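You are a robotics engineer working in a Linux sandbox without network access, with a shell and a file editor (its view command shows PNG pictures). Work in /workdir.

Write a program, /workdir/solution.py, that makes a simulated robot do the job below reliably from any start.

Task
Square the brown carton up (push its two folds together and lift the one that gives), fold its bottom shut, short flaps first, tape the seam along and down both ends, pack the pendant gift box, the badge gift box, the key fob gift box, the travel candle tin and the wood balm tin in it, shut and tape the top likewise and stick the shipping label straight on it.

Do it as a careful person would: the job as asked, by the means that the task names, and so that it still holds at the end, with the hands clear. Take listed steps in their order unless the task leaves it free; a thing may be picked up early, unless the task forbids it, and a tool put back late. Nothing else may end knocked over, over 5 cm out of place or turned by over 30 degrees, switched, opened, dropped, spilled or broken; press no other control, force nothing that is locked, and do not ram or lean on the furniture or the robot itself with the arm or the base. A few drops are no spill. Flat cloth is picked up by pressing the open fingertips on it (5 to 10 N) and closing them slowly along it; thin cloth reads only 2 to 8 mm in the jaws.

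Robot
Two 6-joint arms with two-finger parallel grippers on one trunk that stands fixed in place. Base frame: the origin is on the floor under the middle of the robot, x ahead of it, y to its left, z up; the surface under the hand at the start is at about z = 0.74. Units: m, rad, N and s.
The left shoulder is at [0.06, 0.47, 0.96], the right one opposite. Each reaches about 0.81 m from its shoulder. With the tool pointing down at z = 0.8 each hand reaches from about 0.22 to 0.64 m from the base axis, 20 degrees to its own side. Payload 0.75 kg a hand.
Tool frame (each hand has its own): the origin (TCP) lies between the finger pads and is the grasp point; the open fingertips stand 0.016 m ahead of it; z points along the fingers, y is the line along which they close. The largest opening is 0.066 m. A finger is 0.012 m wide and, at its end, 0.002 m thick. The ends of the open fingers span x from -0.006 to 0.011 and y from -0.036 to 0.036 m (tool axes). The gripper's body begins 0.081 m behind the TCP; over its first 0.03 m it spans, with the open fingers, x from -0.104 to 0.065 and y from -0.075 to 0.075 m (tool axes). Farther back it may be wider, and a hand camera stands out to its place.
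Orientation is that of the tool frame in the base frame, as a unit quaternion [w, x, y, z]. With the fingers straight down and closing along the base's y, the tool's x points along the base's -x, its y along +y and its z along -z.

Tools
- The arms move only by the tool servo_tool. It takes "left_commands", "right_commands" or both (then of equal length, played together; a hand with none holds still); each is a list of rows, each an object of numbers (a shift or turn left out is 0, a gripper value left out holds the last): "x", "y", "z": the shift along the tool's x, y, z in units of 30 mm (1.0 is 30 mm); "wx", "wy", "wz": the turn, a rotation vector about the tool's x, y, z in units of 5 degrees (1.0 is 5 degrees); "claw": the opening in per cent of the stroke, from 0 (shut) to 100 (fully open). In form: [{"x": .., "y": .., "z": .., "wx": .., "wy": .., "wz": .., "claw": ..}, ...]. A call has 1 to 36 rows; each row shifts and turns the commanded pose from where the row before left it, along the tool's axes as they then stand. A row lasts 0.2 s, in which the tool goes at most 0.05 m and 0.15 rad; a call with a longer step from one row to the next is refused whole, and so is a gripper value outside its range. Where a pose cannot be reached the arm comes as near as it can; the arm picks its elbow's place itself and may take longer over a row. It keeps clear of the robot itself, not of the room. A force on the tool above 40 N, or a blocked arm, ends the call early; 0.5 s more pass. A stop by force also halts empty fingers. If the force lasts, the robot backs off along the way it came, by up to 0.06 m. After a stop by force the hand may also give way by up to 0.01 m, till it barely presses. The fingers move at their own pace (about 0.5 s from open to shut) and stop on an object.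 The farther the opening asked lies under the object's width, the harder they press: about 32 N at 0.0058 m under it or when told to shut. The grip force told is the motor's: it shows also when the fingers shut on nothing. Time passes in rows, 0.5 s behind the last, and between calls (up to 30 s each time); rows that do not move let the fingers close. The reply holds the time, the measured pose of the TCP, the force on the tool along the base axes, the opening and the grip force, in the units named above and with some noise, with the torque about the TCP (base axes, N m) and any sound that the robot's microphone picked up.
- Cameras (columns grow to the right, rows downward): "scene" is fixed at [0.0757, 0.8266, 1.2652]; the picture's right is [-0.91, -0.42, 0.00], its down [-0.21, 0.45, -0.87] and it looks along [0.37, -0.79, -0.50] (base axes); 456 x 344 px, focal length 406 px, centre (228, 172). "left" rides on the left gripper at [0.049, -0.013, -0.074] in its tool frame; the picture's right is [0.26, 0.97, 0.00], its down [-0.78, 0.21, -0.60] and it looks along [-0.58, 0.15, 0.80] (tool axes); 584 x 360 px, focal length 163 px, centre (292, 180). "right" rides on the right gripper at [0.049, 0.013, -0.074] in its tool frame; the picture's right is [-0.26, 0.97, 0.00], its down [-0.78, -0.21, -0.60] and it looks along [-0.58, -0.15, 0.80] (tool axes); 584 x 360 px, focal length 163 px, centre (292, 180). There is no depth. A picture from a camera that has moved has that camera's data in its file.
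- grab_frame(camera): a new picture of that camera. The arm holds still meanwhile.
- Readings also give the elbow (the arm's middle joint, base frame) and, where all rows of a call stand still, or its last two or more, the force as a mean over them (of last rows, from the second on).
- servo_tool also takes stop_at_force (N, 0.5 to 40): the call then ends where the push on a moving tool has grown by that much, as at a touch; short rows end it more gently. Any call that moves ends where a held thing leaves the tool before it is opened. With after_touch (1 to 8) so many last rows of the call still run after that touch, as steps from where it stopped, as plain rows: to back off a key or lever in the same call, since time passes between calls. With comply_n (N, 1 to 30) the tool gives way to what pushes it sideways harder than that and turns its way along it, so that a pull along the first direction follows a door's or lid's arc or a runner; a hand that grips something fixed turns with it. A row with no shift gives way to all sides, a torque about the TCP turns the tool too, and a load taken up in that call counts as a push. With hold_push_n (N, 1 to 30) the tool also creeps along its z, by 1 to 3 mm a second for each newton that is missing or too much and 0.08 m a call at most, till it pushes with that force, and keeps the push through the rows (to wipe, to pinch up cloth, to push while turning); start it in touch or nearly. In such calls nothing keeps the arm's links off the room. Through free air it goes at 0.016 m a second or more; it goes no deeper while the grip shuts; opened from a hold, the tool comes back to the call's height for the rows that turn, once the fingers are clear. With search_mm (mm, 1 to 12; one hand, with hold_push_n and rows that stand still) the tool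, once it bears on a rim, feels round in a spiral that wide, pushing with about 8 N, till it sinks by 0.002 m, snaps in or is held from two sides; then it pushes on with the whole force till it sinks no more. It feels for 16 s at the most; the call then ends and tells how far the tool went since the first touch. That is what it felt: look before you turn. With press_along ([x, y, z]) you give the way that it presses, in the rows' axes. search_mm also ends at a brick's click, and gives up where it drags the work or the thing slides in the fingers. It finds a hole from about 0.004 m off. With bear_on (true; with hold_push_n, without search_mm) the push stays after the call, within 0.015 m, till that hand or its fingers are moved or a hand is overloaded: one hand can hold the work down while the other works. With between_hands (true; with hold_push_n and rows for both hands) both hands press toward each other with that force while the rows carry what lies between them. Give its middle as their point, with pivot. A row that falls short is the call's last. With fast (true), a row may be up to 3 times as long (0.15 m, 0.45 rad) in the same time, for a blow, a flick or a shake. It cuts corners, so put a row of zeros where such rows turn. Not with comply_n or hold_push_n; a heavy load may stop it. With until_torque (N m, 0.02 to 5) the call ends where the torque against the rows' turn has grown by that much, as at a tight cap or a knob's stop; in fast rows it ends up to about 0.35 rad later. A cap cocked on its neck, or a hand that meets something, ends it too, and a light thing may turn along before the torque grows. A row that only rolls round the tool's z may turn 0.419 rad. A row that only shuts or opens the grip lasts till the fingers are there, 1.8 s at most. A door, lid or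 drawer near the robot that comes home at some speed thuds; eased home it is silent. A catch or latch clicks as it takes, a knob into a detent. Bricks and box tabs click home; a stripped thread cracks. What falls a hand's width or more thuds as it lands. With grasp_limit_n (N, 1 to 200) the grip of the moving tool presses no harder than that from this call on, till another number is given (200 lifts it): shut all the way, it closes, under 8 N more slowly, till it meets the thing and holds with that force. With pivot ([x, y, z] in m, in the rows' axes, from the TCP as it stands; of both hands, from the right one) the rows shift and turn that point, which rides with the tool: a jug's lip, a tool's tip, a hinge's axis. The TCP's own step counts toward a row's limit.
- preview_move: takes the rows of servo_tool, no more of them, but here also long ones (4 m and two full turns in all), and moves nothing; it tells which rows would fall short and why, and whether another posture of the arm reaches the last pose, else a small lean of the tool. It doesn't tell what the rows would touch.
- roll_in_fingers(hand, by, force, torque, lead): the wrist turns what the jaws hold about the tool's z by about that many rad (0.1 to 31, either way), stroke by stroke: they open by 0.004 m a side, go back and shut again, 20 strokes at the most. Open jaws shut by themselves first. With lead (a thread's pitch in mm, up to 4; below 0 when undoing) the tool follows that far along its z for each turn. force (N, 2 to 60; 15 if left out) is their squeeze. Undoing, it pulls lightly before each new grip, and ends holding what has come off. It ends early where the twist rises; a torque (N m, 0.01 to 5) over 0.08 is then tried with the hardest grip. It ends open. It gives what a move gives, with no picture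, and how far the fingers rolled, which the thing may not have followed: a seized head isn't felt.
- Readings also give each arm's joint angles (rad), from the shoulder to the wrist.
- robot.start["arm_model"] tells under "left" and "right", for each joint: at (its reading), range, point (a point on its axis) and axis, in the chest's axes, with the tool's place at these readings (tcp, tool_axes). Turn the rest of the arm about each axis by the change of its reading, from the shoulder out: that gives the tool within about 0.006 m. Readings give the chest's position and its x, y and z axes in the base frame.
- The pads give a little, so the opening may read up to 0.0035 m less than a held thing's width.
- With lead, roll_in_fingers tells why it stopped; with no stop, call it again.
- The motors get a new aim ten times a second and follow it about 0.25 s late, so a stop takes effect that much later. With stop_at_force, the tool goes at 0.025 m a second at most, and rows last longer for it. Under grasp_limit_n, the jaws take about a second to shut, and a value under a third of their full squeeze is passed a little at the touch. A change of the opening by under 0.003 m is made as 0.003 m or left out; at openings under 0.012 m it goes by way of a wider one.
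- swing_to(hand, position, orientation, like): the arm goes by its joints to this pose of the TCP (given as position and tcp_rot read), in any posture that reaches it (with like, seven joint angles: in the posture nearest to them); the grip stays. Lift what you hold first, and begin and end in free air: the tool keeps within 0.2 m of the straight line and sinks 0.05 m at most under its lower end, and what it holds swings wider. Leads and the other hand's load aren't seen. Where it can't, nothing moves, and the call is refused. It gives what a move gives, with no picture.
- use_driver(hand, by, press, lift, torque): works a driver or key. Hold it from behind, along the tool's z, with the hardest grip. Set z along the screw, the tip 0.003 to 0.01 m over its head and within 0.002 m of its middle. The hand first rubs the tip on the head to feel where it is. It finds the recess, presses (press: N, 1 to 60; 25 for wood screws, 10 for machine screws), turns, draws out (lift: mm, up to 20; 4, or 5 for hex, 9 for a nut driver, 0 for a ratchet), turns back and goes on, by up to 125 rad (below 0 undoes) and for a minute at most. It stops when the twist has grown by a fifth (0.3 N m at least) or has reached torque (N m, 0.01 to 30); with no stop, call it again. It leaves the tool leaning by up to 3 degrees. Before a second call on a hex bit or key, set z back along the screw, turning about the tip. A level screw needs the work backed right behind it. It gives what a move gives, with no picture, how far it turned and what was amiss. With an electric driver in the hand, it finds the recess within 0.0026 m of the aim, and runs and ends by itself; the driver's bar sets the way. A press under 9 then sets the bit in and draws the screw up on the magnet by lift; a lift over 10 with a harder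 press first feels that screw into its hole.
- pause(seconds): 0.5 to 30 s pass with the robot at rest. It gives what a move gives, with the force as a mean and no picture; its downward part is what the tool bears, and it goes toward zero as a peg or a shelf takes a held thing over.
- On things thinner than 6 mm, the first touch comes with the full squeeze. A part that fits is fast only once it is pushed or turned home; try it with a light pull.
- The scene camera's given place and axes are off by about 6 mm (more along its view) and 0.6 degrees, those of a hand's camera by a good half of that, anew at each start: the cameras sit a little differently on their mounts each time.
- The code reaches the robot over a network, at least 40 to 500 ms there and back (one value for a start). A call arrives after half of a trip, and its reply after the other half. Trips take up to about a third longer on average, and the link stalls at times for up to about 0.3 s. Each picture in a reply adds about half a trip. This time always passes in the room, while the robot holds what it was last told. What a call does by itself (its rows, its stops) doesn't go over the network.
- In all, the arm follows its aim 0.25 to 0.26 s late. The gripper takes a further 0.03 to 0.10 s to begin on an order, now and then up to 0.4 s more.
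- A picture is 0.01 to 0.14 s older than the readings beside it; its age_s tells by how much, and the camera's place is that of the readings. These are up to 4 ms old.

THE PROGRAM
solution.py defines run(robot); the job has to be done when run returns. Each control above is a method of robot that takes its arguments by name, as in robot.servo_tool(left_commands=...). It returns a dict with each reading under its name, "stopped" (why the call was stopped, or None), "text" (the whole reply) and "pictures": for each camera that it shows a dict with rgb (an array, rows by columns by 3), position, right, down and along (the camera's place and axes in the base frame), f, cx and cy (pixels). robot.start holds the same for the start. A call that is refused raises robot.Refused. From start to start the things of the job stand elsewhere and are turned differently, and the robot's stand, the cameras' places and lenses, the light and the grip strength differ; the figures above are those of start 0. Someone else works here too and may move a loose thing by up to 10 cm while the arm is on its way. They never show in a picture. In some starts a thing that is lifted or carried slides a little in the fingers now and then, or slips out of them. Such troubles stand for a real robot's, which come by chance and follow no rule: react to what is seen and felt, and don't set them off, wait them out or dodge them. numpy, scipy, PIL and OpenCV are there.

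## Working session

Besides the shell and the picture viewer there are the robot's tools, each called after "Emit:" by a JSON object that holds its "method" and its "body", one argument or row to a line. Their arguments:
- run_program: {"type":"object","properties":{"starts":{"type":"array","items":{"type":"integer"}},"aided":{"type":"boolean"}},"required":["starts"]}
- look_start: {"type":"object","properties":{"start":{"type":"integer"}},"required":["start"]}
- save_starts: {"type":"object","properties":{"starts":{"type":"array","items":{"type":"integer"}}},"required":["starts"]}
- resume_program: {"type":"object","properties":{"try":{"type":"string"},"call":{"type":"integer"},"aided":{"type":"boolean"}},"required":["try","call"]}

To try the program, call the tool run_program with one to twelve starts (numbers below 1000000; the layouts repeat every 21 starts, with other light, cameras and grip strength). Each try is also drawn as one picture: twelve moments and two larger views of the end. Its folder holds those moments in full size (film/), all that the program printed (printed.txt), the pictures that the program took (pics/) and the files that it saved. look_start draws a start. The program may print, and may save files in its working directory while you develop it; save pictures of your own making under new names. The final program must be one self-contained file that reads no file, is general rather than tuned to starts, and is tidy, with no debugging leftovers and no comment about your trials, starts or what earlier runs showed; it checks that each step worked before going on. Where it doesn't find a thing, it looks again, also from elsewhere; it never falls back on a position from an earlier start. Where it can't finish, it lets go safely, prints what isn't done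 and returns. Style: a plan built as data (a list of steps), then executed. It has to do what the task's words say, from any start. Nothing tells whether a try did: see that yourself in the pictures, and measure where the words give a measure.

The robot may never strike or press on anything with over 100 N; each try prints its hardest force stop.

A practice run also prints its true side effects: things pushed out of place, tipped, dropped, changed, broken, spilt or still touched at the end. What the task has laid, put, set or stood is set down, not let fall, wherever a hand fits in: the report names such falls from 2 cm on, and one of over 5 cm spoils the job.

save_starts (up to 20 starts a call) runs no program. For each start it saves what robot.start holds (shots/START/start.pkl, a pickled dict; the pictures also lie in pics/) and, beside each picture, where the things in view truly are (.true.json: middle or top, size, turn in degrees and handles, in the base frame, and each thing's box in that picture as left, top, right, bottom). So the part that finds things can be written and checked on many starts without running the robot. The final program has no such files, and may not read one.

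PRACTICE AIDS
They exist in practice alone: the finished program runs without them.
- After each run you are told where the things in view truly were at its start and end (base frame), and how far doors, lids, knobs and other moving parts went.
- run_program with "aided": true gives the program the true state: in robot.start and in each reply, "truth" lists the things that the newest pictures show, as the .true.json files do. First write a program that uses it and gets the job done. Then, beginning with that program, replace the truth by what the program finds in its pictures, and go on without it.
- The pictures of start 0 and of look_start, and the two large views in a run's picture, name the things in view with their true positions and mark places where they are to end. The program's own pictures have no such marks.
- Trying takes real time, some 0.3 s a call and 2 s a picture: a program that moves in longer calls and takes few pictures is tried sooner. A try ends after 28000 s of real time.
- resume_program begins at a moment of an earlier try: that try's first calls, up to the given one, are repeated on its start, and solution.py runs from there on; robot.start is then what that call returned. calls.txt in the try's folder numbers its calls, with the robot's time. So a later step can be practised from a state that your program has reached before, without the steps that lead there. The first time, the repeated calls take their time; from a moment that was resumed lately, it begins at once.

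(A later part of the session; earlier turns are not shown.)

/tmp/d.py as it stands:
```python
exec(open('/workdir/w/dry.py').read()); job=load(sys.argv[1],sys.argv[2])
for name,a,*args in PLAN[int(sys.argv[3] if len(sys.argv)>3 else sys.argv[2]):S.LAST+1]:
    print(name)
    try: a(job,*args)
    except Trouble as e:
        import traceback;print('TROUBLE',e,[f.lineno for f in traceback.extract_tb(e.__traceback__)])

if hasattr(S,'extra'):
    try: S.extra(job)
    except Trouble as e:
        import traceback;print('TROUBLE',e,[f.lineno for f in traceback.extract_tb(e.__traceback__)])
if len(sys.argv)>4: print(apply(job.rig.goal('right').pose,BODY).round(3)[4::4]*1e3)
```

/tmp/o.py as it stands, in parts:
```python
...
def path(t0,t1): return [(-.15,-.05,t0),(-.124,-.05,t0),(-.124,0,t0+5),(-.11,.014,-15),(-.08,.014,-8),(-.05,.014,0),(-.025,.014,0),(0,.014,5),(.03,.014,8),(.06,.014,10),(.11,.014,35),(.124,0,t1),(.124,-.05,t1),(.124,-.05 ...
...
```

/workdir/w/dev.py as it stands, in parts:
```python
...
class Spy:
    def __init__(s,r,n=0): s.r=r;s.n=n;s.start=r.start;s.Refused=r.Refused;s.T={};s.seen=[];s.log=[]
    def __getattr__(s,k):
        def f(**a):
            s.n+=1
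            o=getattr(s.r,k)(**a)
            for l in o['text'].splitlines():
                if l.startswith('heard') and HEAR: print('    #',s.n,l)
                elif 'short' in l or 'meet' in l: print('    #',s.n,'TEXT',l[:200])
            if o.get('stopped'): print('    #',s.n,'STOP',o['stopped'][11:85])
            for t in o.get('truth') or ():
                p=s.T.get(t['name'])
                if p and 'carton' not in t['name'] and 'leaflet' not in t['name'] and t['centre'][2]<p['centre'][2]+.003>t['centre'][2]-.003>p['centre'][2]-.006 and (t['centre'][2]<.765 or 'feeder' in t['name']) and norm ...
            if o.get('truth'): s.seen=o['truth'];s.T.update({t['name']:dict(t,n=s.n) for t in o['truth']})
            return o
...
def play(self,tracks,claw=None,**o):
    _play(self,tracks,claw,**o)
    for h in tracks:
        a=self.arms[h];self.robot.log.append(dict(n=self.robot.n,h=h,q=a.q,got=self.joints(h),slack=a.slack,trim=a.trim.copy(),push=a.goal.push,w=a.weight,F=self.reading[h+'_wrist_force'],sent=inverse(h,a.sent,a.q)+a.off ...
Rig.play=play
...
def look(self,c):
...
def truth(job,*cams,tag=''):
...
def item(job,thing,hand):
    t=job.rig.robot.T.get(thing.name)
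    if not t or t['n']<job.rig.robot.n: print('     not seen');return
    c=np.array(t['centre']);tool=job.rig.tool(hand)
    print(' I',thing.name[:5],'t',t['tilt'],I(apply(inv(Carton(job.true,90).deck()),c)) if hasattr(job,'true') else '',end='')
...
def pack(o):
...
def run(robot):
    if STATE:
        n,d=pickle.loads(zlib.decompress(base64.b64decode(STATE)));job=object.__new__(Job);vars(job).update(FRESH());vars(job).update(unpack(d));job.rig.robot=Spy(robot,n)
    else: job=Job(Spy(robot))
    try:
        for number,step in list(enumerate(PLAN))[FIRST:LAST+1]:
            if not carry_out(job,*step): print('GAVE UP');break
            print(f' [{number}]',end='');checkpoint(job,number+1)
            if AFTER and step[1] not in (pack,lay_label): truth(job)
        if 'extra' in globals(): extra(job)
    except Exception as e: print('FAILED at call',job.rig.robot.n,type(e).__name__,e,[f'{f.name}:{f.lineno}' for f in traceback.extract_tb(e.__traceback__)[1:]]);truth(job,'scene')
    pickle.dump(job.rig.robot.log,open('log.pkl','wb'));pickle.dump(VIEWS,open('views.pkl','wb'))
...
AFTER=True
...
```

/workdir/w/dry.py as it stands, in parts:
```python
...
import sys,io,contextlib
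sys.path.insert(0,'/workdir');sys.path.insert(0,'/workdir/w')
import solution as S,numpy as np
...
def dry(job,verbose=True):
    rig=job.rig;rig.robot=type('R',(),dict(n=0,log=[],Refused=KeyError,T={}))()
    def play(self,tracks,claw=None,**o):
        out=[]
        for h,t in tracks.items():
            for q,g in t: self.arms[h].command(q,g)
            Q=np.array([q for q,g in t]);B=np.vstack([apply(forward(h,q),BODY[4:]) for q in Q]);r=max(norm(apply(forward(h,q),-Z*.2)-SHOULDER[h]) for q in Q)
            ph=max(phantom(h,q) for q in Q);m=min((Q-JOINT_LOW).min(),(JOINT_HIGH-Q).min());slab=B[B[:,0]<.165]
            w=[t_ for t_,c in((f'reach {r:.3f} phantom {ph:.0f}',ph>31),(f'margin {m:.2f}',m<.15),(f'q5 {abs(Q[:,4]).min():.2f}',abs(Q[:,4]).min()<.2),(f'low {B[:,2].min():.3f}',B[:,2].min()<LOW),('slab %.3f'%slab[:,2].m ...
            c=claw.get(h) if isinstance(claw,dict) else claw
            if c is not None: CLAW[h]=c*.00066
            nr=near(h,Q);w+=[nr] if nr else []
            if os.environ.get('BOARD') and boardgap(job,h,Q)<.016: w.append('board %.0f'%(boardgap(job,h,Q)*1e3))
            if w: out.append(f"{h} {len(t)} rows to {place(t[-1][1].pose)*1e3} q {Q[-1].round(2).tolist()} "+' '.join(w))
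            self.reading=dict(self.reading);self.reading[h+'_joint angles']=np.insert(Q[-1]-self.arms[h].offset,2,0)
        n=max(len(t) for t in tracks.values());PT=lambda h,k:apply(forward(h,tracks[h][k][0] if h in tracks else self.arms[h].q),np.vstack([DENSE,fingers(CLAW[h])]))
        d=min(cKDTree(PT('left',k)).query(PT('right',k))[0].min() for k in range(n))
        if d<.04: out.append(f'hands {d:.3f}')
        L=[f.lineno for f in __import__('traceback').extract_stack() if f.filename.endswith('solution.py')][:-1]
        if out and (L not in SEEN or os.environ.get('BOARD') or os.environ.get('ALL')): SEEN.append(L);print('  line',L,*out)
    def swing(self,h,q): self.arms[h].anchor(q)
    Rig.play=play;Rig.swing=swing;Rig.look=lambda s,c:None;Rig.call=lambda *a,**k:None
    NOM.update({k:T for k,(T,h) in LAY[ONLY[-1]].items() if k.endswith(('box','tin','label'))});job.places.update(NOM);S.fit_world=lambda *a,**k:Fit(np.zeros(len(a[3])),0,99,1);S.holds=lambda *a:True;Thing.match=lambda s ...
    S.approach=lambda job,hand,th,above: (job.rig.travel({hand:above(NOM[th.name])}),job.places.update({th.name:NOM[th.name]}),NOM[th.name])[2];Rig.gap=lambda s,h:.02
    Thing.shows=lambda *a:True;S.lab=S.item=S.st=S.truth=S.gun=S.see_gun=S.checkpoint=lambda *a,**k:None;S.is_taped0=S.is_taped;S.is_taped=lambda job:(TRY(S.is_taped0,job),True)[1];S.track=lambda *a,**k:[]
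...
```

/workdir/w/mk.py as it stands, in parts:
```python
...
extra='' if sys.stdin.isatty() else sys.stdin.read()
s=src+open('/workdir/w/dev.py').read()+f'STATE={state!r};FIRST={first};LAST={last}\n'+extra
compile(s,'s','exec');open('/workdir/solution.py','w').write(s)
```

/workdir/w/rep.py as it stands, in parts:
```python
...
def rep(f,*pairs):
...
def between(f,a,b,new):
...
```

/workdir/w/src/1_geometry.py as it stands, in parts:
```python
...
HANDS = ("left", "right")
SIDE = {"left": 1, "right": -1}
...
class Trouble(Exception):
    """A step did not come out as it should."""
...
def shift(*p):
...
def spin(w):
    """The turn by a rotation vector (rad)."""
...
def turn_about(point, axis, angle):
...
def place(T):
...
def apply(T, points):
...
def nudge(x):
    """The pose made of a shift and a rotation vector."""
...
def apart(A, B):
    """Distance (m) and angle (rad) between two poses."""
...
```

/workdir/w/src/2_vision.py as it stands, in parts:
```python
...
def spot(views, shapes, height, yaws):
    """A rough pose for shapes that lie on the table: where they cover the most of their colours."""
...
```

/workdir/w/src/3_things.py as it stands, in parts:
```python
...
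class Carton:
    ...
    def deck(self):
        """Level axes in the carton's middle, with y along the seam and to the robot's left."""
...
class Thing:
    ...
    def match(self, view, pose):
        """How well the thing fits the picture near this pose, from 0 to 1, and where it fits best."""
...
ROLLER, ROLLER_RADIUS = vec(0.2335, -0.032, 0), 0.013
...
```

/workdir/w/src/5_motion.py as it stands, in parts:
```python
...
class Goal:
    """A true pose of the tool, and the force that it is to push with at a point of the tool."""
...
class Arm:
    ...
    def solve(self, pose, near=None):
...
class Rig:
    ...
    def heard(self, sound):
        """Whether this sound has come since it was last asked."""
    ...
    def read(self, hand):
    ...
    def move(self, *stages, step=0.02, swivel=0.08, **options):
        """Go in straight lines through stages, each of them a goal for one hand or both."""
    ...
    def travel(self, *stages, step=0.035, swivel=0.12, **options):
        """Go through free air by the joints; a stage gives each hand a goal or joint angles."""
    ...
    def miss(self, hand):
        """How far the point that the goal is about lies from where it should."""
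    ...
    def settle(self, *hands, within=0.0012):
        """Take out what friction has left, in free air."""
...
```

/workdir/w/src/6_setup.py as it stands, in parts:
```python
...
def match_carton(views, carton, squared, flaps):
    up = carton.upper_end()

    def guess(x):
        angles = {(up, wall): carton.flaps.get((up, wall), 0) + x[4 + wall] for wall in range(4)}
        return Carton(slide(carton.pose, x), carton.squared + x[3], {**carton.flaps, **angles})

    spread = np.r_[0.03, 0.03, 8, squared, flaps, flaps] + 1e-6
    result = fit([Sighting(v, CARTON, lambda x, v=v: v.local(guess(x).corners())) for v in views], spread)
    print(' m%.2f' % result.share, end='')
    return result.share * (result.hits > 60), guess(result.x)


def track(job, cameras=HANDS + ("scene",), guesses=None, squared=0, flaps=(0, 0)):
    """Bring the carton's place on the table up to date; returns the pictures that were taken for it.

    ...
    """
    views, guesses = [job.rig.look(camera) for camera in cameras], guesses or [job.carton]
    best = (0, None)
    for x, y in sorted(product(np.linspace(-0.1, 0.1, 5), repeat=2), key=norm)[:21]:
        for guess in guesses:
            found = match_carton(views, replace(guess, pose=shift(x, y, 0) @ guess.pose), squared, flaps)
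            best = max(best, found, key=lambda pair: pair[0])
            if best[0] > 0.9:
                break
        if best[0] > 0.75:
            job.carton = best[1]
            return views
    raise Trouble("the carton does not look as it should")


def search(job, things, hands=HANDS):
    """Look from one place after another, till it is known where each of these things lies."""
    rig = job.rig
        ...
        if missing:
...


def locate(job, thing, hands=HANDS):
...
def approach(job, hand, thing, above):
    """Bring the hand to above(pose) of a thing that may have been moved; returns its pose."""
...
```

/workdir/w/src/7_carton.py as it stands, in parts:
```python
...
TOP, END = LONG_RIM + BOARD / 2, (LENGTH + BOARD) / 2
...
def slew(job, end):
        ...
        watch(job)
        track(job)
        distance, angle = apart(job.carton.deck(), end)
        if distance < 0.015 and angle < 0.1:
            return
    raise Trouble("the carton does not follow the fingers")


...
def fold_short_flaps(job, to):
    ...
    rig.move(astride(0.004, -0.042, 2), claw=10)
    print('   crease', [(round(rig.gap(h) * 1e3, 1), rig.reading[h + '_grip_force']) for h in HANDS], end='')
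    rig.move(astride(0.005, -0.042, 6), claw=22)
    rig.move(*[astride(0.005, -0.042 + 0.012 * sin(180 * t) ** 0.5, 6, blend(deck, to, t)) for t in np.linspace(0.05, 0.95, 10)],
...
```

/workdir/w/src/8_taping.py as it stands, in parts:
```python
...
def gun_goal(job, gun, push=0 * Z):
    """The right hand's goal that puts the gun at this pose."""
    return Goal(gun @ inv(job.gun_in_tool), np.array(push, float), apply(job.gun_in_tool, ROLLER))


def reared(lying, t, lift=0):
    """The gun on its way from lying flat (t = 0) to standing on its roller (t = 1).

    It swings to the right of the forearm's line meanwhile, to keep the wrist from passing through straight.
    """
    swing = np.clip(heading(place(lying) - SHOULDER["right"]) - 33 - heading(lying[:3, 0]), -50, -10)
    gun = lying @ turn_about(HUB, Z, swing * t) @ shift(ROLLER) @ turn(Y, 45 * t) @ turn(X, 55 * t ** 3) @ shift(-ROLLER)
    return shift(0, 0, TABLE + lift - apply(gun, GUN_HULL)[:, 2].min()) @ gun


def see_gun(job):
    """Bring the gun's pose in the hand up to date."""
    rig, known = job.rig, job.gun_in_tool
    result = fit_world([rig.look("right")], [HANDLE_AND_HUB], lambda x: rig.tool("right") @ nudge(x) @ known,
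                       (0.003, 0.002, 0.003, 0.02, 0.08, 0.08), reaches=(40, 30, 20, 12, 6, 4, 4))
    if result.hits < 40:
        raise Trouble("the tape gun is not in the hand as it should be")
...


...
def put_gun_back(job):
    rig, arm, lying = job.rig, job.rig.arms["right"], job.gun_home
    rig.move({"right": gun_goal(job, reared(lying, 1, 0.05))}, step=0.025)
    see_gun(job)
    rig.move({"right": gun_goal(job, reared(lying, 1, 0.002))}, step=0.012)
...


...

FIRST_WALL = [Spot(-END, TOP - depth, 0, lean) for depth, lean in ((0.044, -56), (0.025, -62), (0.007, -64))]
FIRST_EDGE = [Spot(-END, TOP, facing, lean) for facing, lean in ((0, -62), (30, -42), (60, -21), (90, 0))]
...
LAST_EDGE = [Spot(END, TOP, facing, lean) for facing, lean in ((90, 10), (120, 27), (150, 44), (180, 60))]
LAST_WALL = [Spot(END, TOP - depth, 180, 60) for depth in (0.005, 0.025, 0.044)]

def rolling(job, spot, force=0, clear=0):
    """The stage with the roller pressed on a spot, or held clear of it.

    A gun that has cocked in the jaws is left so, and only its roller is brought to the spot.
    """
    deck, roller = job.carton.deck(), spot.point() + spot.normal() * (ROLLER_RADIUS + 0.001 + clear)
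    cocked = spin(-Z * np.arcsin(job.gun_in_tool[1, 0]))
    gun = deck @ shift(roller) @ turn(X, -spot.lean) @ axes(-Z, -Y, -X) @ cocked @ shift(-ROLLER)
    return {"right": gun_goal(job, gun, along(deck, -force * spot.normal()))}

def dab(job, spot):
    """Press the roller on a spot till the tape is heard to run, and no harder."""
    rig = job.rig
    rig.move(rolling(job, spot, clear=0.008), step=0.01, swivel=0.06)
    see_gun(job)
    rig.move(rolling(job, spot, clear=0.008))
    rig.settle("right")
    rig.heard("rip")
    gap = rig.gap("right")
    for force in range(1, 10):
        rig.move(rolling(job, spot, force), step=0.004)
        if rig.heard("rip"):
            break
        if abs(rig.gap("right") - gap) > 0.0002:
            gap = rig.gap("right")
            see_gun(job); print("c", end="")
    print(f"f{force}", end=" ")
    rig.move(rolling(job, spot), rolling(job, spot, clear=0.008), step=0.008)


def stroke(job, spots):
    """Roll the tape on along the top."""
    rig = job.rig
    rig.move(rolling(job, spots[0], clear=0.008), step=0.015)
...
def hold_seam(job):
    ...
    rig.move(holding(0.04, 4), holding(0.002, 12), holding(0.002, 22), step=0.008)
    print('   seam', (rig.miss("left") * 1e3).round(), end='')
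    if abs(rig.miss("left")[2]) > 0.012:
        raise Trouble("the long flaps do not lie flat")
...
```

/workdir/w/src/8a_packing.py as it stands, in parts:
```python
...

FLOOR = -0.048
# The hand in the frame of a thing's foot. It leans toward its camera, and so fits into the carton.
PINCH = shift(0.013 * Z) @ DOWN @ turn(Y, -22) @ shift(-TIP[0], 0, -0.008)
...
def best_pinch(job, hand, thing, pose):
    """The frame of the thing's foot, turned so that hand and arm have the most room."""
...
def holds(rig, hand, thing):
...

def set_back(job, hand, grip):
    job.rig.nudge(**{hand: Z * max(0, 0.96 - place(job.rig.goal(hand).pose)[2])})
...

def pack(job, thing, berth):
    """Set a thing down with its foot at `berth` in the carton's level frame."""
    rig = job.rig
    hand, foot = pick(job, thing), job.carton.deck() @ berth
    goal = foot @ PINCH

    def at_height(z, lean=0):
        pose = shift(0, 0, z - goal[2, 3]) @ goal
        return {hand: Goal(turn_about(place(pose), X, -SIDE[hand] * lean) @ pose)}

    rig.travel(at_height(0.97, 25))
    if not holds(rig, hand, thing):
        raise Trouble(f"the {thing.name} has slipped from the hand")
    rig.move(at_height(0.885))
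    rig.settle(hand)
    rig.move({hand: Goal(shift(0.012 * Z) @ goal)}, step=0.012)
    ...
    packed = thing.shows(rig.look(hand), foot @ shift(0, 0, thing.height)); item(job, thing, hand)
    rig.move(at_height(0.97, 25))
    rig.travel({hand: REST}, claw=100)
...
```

```bash
cd /workdir; cat w/rep.py; python3 - <<'E'
import sys;sys.path.insert(0,'/workdir/w')
from rep import *
rep('8_','''    """The right hand's goal that puts the gun at this pose."""
    return Goal(gun @ inv(job.gun_in_tool), np.array(push, float), apply(job.gun_in_tool, ROLLER))
''','''    """The right hand's goal that puts the gun at this pose.

    A gun that has cocked in the jaws is left so, and only its roller is brought to its place.
    """
    cocked = turn_about(ROLLER, Z, -np.degrees(np.arcsin(job.gun_in_tool[1, 0])))
    return Goal(gun @ cocked @ inv(job.gun_in_tool), np.array(push, float), apply(job.gun_in_tool, ROLLER))
''')
rep('8_','''    """The stage with the roller pressed on a spot, or held clear of it.

    A gun that has cocked in the jaws is left so, and only its roller is brought to the spot.
    """
''','''    """The stage with the roller pressed on a spot, or held clear of it."""
''','''    cocked = spin(-Z * np.arcsin(job.gun_in_tool[1, 0]))
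''','',' @ cocked @ shift(-ROLLER)',' @ shift(-ROLLER)')
rep('8_','((0.044, -56), (0.025, -62), (0.007, -64))','((0.044, -56), (0.026, -62), (0.008, -64))','(0.005, 0.025, 0.044)','(0.007, 0.026, 0.044)')
between('8_','def dab(job','def stroke(job','''def dab(job, spot):
    """Press the roller on a spot of a wall till the tape is heard to run or the gun gives in the jaws."""
    rig = job.rig
    rig.move(rolling(job, spot, clear=0.008), step=0.01, swivel=0.06)
    see_gun(job)
    rig.move(rolling(job, spot, clear=0.008))
    rig.settle("right")
    rig.heard("rip")
    gap, aim = rig.gap("right"), spot
    for force in (1, 2, 3, 3, 4, 4, 5, 5, 6, 7):
        rig.move(rolling(job, aim, force), step=0.004)
        too_high = aim.height + rig.miss("right")[2] - spot.height
        if rig.heard("rip"):
            break
        if rig.gap("right") > gap + 0.0004:
            print('COCK', end='')
            break
        aim = replace(aim, height=aim.height - 0.6 * too_high)
    print("%.0f/f%d" % ((TOP - spot.height - too_high) * 1e3, force), end=" ")
    rig.move(rolling(job, aim), rolling(job, aim, clear=0.008), step=0.008)


''')
rep('8_','''    rig, arm, lying = job.rig, job.rig.arms["right"], job.gun_home
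    rig.move(''','''    rig, arm, lying = job.rig, job.rig.arms["right"], job.gun_home
    see_gun(job)
    rig.move(''')
rep('8_','''    rig, known = job.rig, job.gun_in_tool
    result =''','''    rig, known = job.rig, job.gun_in_tool
    if rig.gap("right") < 0.012:
        raise Trouble("the tape gun has slipped from the hand")
    result =''')
between('6_','    best = (0, None)\n','def search(job','''    best = (0, None)
    for (x, y), guess in product(sorted(product(np.linspace(-0.1, 0.1, 5), repeat=2), key=norm)[:21], guesses):
        found = match_carton(views, replace(guess, pose=shift(x, y, 0) @ guess.pose), squared, flaps)
        best = max(best, found, key=lambda pair: pair[0])
        if best[0] > 0.75 and guess is guesses[-1]:
            break
    print(' m%.2f' % best[0], end='')
    if best[0] < 0.58:
        raise Trouble("the carton does not look as it should")
    job.carton = best[1]
    return views


''')
rep('6_',"    print(' m%.2f' % result.share, end='')\n",'')
rep('7_','''    print('   crease', [(round(rig.gap(h) * 1e3, 1), rig.reading[h + '_grip_force']) for h in HANDS], end='')
''','''    if min(rig.reading[hand + "_grip_force"] for hand in HANDS) < 4:
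        raise Trouble("a short flap is not in the jaws")
''')
rep('8_','''    print('   seam', (rig.miss("left") * 1e3).round(), end='')\n''','')
between('8a','def set_back(job','ZZZ' if 0 else 'def pack(job','''def set_back(job, hand, thing, grip):
    rig = job.rig
    if holds(rig, hand, thing):
        rig.nudge(**{hand: Z * max(0, 0.97 - place(rig.goal(hand).pose)[2])})
        carry(rig, hand, shift(CARRY * Z) @ grip)
        rig.move({hand: Goal(grip)}, step=0.012)


def carry(rig, hand, pose):
    """Turn the wrist first and travel then, so that the hand keeps its height."""
    q = rig.arms[hand].solve(pose)
    rig.travel({hand: np.r_[rig.arms[hand].q[:5], q[5]]}, {hand: q})


def pick(job, thing):
    """Take a thing from the table; returns the hand that has it."""
    rig = job.rig
    hand = "left" if locate(job, thing)[1, 3] > 0 else "right"
    pose = approach(job, hand, thing, lambda pose: Goal(shift(0.08 * Z) @ best_pinch(job, hand, thing, pose) @ PINCH))
    grip = best_pinch(job, hand, thing, pose) @ PINCH
    rig.travel({hand: Goal(shift(0.045 * Z) @ grip)}, claw=min(100, (thing.width + 0.014) / 0.00066))
    rig.settle(hand)
    share, seen = thing.match(rig.look(hand), pose); print('   low %.2f %.0f' % (share, apart(seen, pose)[0] * 1e3), end='')
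    if share < 0.4 or apart(seen, pose)[0] > 0.008:
        raise Trouble(f"the {thing.name} has been moved")
    rig.move({hand: Goal(grip)}, step=0.01)
    if rig.miss(hand)[2] > 0.009:
        raise Trouble(f"a finger has come down on the {thing.name}")
    rig.settle(hand)
    rig.grip(hand, 0, limit=10)
    if not holds(rig, hand, thing):
        raise Trouble(f"the hand has missed the {thing.name}")
    job.put_back[hand] = partial(set_back, hand=hand, thing=thing, grip=grip)
    rig.move({hand: Goal(shift(0.03 * Z) @ grip)}, step=0.008)
    rig.move({hand: Goal(shift(CARRY * Z) @ grip)})
    return hand


''')
rep('8a','FLOOR = -0.048\n','FLOOR, CARRY = -0.048, 0.22\n','''    hand, foot = pick(job, thing), job.carton.deck() @ berth
    goal = foot @ PINCH

    def at_height(z, lean=0):
        pose = shift(0, 0, z - goal[2, 3]) @ goal
        return {hand: Goal(turn_about(place(pose), X, -SIDE[hand] * lean) @ pose)}

    rig.travel(at_height(0.97, 25))
''','''    hand = pick(job, thing)

    def at_height(z, lean=0):
        pose = job.carton.deck() @ berth @ PINCH
        pose = shift(0, 0, z - pose[2, 3]) @ pose
        return {hand: Goal(turn_about(place(pose), X, -SIDE[hand] * lean) @ pose)}

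    carry(rig, hand, at_height(0.985, 25)[hand].pose)
''','''    rig.move(at_height(0.885))
''','''    track(job)
    foot = job.carton.deck() @ berth
    goal = foot @ PINCH
    rig.move(at_height(0.97, 20), at_height(0.885))
''','rig.move(at_height(0.97, 25))','rig.move(at_height(0.985, 25))')
s=open('/workdir/w/dev.py').read()
s=s.replace("F=self.reading[h+'_wrist_force'],","F=self.reading[h+'_wrist_force'],gap=round(self.gap(h)*1e3,1),gf=self.reading[h+'_grip_force'],truth={t['name']:t for t in self.robot.seen if 'flap' not in t['name']},")
s=s.replace("if p and 'carton' not in t['name']","if p and t['name'] not in s.packed and 'carton' not in t['name']").replace("s.log=[]","s.log=[];s.packed=set()")
s=s.replace("    t=job.rig.robot.T.get(thing.name)\n","    t=job.rig.robot.T.get(thing.name);job.rig.robot.packed.add(thing.name)\n")
open('/workdir/w/dev.py','w').write(s)
E
sed -i "s/dict(n=0,log=\[\],/dict(n=0,seen=[],log=[],/" w/dry.py
python3 w/mk.py 19 </dev/null; for s in 0 3 8; do SKIP="box tin gun shipp" BOARD=1 python3 /tmp/d.py 089_start$s 10 2>&1 | head -30 | cut -c1-200; done
```

```text
import glob
def rep(f,*pairs):
    f=glob.glob(f'/workdir/w/src/{f}*')[0] if '.' not in f else '/workdir/w/'+f
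    s=open(f).read()
    for a,b in zip(pairs[::2],pairs[1::2]):
        assert a in s,(f,a)
        s=s.replace(a,b)
    open(f,'w').write(s)
def between(f,a,b,new):
    f=glob.glob(f'/workdir/w/src/{f}*')[0];s=open(f).read();i=s.index(a);j=s.index(b,i) if b else len(s)
    open(f,'w').write(s[:i]+new+s[j:])
pack the pendant gift box
   low 1.00 0  line [1508] left 9 rows to [396.6  47.1 778.3] q [1.02, 0.76, 1.42, -0.46, 0.81, 1.31] board 8
  line [1510] left 4 rows to [396.6  47.1 764.3] q [1.02, 0.79, 1.41, -0.47, 0.78, 1.32] board -0
  line [1511, 791] left 1 rows to [396.6  47.1 764.3] q [1.02, 0.79, 1.41, -0.47, 0.78, 1.32] board -0
  line [1514] left 11 rows to [396.6  47.1 885. ] q [1.02, 0.59, 1.34, -0.38, 1.03, 1.18] board 6
pack the badge gift box
   low 1.00 0  line [1508] left 9 rows to [325.   47.4 778.3] q [0.89, 0.91, 1.12, 0.3, 1.37, -2.35] board 15
  line [1510] left 4 rows to [325.   47.4 764.3] q [0.89, 0.94, 1.12, 0.3, 1.35, -2.36] board 6
  line [1511, 791] left 1 rows to [325.   47.4 764.3] q [0.89, 0.94, 1.12, 0.3, 1.35, -2.36] board 6
  line [1514] left 11 rows to [325.   47.4 885. ] q [0.89, 0.76, 1.03, 0.3, 1.6, -2.28] board 13
pack the key fob gift box
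   low 1.00 0  line [1506] left 7 rows to [333.   47.3 885. ] q [0.88, 0.78, 0.99, 0.29, 1.62, -2.29] reach 0.559 phantom 32
  line [1508] left 7 rows to [333.   47.3 810.3] q [0.88, 0.88, 1.07, 0.29, 1.45, -2.34] reach 0.557 phantom 31
  line [1510] left 4 rows to [333.   47.3 796.3] q [0.88, 0.9, 1.08, 0.3, 1.42, -2.34] board 15
  line [1511, 791] left 1 rows to [333.   47.3 796.3] q [0.88, 0.9, 1.08, 0.3, 1.42, -2.34] board 15
  line [1514] left 8 rows to [333.   47.3 885. ] q [0.88, 0.78, 0.99, 0.29, 1.62, -2.29] reach 0.559 phantom 32
pack the travel candle tin
   low 1.00 0  line [1510] left 4 rows to [400.6  47.1 790.3] q [1.01, 0.75, 1.4, -0.44, 0.83, 1.28] board 14
  line [1511, 791] left 1 rows to [400.6  47.1 790.3] q [1.01, 0.75, 1.4, -0.44, 0.83, 1.28] board 14
pack the wood balm tin
   low 1.00 0  line [1508] right 5 rows to [341.8  51.1 832.3] q [1.01, 0.77, 1.2, 0.27, 0.86, -0.7] board 12
  line [1510] right 4 rows to [341.8  51.1 818.3] q [1.01, 0.79, 1.21, 0.27, 0.83, -0.71] board 3
  line [1511, 791] right 1 rows to [341.8  51.1 818.3] q [1.01, 0.79, 1.21, 0.27, 0.83, -0.71] board 3
  line [1514] right 6 rows to [341.8  51.1 885. ] q [1.01, 0.7, 1.15, 0.24, 0.98, -0.66] board 10
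fold the top's short flaps
  line [1108] left 15 rows to [364.1 121.9 825.6] q [0.75, 0.45, 1.8, 0.36, 0.71, 0.5] board -2 right 15 rows to [363.5 -27.5 825.6] q [0.9, 0.64, 1.46, 0.27, 0.82, 0.74] board -2
  line [1110] left 9 rows to [364.2 143.4 901.1] q [0.78, 0.33, 1.67, 0.12, 1.05, 0.72] board -1 right 9 rows to [363.4 -49.  901.1] q [0.91, 0.55, 1.3, 0.09, 1.18, 0.89] board -2
  line [1112] left 8 rows to [364.2 143.4 814.1] q [0.78, 0.48, 1.76, 0.14, 0.81, 0.68] board -2 right 8 rows to [363.4 -49.  814.1] q [0.91, 0.67, 1.4, 0.1, 0.96, 0.86] board -2
  line [1113] left 1 rows to [364.2 150.6 814.2] q [0.78, 0.48, 1.75, 0.08, 0.85, 0.72] board -2 right 1 rows to [363.4 -56.2 814.2] q [0.92, 0.68, 1.39, 0.06, 1.01, 0.89] board -2
  line [1114] left 1 rows to [364.2 153.8 814.2] q [0.79, 0.49, 1.73, 0.03, 0.9, 0.77] board -2 right 1 rows to [363.4 -59.3 814.2] q [0.93, 0.7, 1.35, 0.02, 1.07, 0.92] board -2
pack the pendant gift box
   low 1.00 0  line [1508] left 9 rows to [396.2  46.8 778.3] q [1.02, 0.76, 1.42, -0.46, 0.8, 1.3] board 9
  line [1510] left 4 rows to [396.2  46.8 764.3] q [1.02, 0.79, 1.42, -0.47, 0.78, 1.32] board 1
  line [1511, 791] left 1 rows to [396.2  46.8 764.3] q [1.02, 0.79, 1.42, -0.47, 0.78, 1.32] board 1
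  line [1514] left 11 rows to [396.2  46.8 885. ] q [1.02, 0.59, 1.34, -0.38, 1.03, 1.18] board 7
pack the badge gift box
   low 1.00 0  line [1510] left 4 rows to [324.6  47.3 764.3] q [0.89, 0.94, 1.12, 0.3, 1.35, -2.36] board 8
  line [1511, 791] left 1 rows to [324.6  47.3 764.3] q [0.89, 0.94, 1.12, 0.3, 1.35, -2.36] board 8
  line [1514] left 11 rows to [324.6  47.3 885. ] q [0.89, 0.76, 1.03, 0.29, 1.6, -2.28] board 15
pack the key fob gift box
   low 1.00 0  line [1506] left 7 rows to [332.6  47.3 885. ] q [0.88, 0.78, 0.99, 0.29, 1.62, -2.29] reach 0.559 phantom 32
  line [1510] left 4 rows to [332.6  47.3 796.3] q [0.88, 0.9, 1.08, 0.3, 1.42, -2.35] board 15
  line [1511, 791] left 1 rows to [332.6  47.3 796.3] q [0.88, 0.9, 1.08, 0.3, 1.42, -2.35] board 15
  line [1514] left 8 rows to [332.6  47.3 885. ] q [0.88, 0.78, 0.99, 0.29, 1.62, -2.29] reach 0.559 phantom 32
pack the travel candle tin
   low 1.00 0  line [1510] left 4 rows to [400.2  46.8 790.3] q [1.01, 0.75, 1.4, -0.44, 0.83, 1.28] board 15
  line [1511, 791] left 1 rows to [400.2  46.8 790.3] q [1.01, 0.75, 1.4, -0.44, 0.83, 1.28] board 15
pack the wood balm tin
   low 1.00 0  line [1508] right 5 rows to [341.4  51.  832.3] q [1.01, 0.76, 1.21, 0.26, 0.86, -0.7] board 13
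  line [1510] right 4 rows to [341.4  51.  818.3] q [1.01, 0.79, 1.22, 0.27, 0.83, -0.71] board 4
  line [1511, 791] right 1 rows to [341.4  51.  818.3] q [1.01, 0.79, 1.22, 0.27, 0.83, -0.71] board 4
  line [1514] right 6 rows to [341.4  51.  885. ] q [1.01, 0.7, 1.15, 0.24, 0.98, -0.66] board 11
fold the top's short flaps
  line [1108] left 15 rows to [363.9 121.8 825.6] q [0.76, 0.45, 1.8, 0.36, 0.71, 0.5] board -2 right 15 rows to [362.9 -27.6 825.6] q [0.9, 0.64, 1.46, 0.27, 0.81, 0.75] board -2
  line [1110] left 9 rows to [364.1 143.3 901.1] q [0.78, 0.33, 1.67, 0.12, 1.05, 0.72] board -2 right 9 rows to [362.8 -49.2 901.1] q [0.91, 0.55, 1.31, 0.09, 1.17, 0.89] board -2
  line [1112] left 8 rows to [364.1 143.3 814.1] q [0.78, 0.48, 1.76, 0.14, 0.81, 0.68] board -2 right 8 rows to [362.8 -49.2 814.1] q [0.91, 0.67, 1.41, 0.1, 0.96, 0.87] board -2
  line [1113] left 1 rows to [364.1 150.5 814.2] q [0.78, 0.48, 1.75, 0.08, 0.85, 0.72] board -2 right 1 rows to [362.7 -56.3 814.2] q [0.92, 0.68, 1.39, 0.06, 1.01, 0.89] board -2
  line [1114] left 1 rows to [364.1 153.6 814.2] q [0.79, 0.49, 1.73, 0.03, 0.9, 0.77] board -2 right 1 rows to [362.7 -59.5 814.2] q [0.93, 0.69, 1.35, 0.02, 1.06, 0.92] board -2
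TROUBLE a short flap is not in the jaws [4, 1116]
fold the top's long flaps
pack the pendant gift box
   low 1.00 0  line [1510] left 4 rows to [397.5  39.3 764.3] q [1.02, 0.8, 1.39, -0.46, 0.78, 1.27] board 12
  line [1511, 791] left 1 rows to [397.5  39.3 764.3] q [1.02, 0.8, 1.39, -0.46, 0.78, 1.27] board 12
pack the badge gift box
   low 1.00 0  line [1506] left 7 rows to [326.1  42.9 885. ] q [0.9, 0.79, 0.98, 0.29, 1.63, -2.31] reach 0.560 phantom 32
  line [1508] left 9 rows to [326.1  42.9 778.3] q [0.9, 0.94, 1.07, 0.29, 1.41, -2.38] reach 0.558 phantom 31
  line [1510] left 4 rows to [326.1  42.9 764.3] q [0.9, 0.96, 1.07, 0.29, 1.38, -2.38] board 10
  line [1511, 791] left 1 rows to [326.1  42.9 764.3] q [0.9, 0.96, 1.07, 0.29, 1.38, -2.38] board 10
  line [1514] left 11 rows to [326.1  42.9 885. ] q [0.9, 0.79, 0.98, 0.29, 1.63, -2.31] reach 0.560 phantom 32
pack the key fob gift box
   low 1.00 0  line [1506] left 7 rows to [334.   42.5 885. ] q [0.89, 0.81, 0.93, 0.28, 1.66, -2.31] reach 0.566 phantom 34
  line [1508] left 7 rows to [334.   42.5 810.3] q [0.89, 0.9, 1.02, 0.28, 1.49, -2.36] reach 0.564 phantom 33
  line [1510] left 4 rows to [334.   42.5 796.3] q [0.89, 0.93, 1.02, 0.28, 1.46, -2.37] board 15
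  line [1511, 791] left 1 rows to [334.   42.5 796.3] q [0.89, 0.93, 1.02, 0.28, 1.46, -2.37] board 15
  line [1514] left 8 rows to [334.   42.5 885. ] q [0.89, 0.81, 0.93, 0.28, 1.66, -2.31] reach 0.566 phantom 34
  line [1516] left 6 rows to [334.   42.5 985. ] q [0.79, 0.51, 1.19, 0.56, 1.46, -2.56] reach 0.559 phantom 32
pack the travel candle tin
   low 1.00 0pack the wood balm tin
   low 1.00 0  line [1508] right 5 rows to [343.   45.8 832.3] q [1.01, 0.75, 1.24, 0.25, 0.83, -0.65] board 15
  line [1510] right 4 rows to [343.   45.8 818.3] q [1.01, 0.77, 1.25, 0.26, 0.8, -0.66] board 5
  line [1511, 791] right 1 rows to [343.   45.8 818.3] q [1.01, 0.77, 1.25, 0.26, 0.8, -0.66] board 5
  line [1514] right 6 rows to [343.   45.8 885. ] q [1.01, 0.68, 1.19, 0.23, 0.95, -0.62] board 13
fold the top's short flaps
  line [1108] left 15 rows to [368.6 115.5 825.6] q [0.75, 0.47, 1.76, 0.36, 0.74, 0.46] board -2 right 15 rows to [361.  -33.7 825.6] q [0.9, 0.61, 1.5, 0.26, 0.79, 0.79] board -2
  line [1110] left 9 rows to [369.7 137.  901.1] q [0.78, 0.36, 1.63, 0.12, 1.07, 0.67] board -1 right 9 rows to [359.9 -55.2 901.1] q [0.91, 0.53, 1.35, 0.09, 1.15, 0.93] board -2
  line [1112] left 8 rows to [369.7 137.  814.1] q [0.78, 0.5, 1.72, 0.14, 0.83, 0.63] board -2 right 8 rows to [359.9 -55.2 814.1] q [0.91, 0.65, 1.45, 0.1, 0.93, 0.91] board -2
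  line [1113] left 1 rows to [370.  144.2 814.2] q [0.78, 0.51, 1.71, 0.08, 0.87, 0.68] board -2 right 1 rows to [359.6 -62.3 814.2] q [0.92, 0.66, 1.43, 0.06, 0.98, 0.94] board -2
  line [1114] left 1 rows to [370.2 147.3 814.2] q [0.79, 0.52, 1.68, 0.03, 0.92, 0.72] board -2 right 1 rows to [359.4 -65.5 814.2] q [0.93, 0.67, 1.4, 0.02, 1.04, 0.97] board -2
TROUBLE a short flap is not in the jaws [4, 1116]
fold the top's long flaps
```

```bash
cd /workdir; sed -i "s/self.reading=dict(self.reading);self.reading\[h+'_joint angles'\]/self.reading=dict(self.reading);self.reading[h+'_grip_force']=20;self.reading[h+'_joint angles']/" w/dry.py
python3 - <<'E'
import sys;sys.path.insert(0,'/workdir/w')
from rep import *
rep('dev.py',"            if AFTER and step[1] not in (pack,lay_label): truth(job)\n","            if AFTER and number in (1,3,8,14,15,19): truth(job)\n")
E
python3 w/mk.py 19 </dev/null; SKIP="box tin gun shipp" python3 /tmp/d.py 089_start0 5 2>&1 | grep -c TROUBLE; SKIP="box tin gun shipp" python3 /tmp/d.py 089_start0 5 2>&1 | grep TROUBLE
```

```text
0
```

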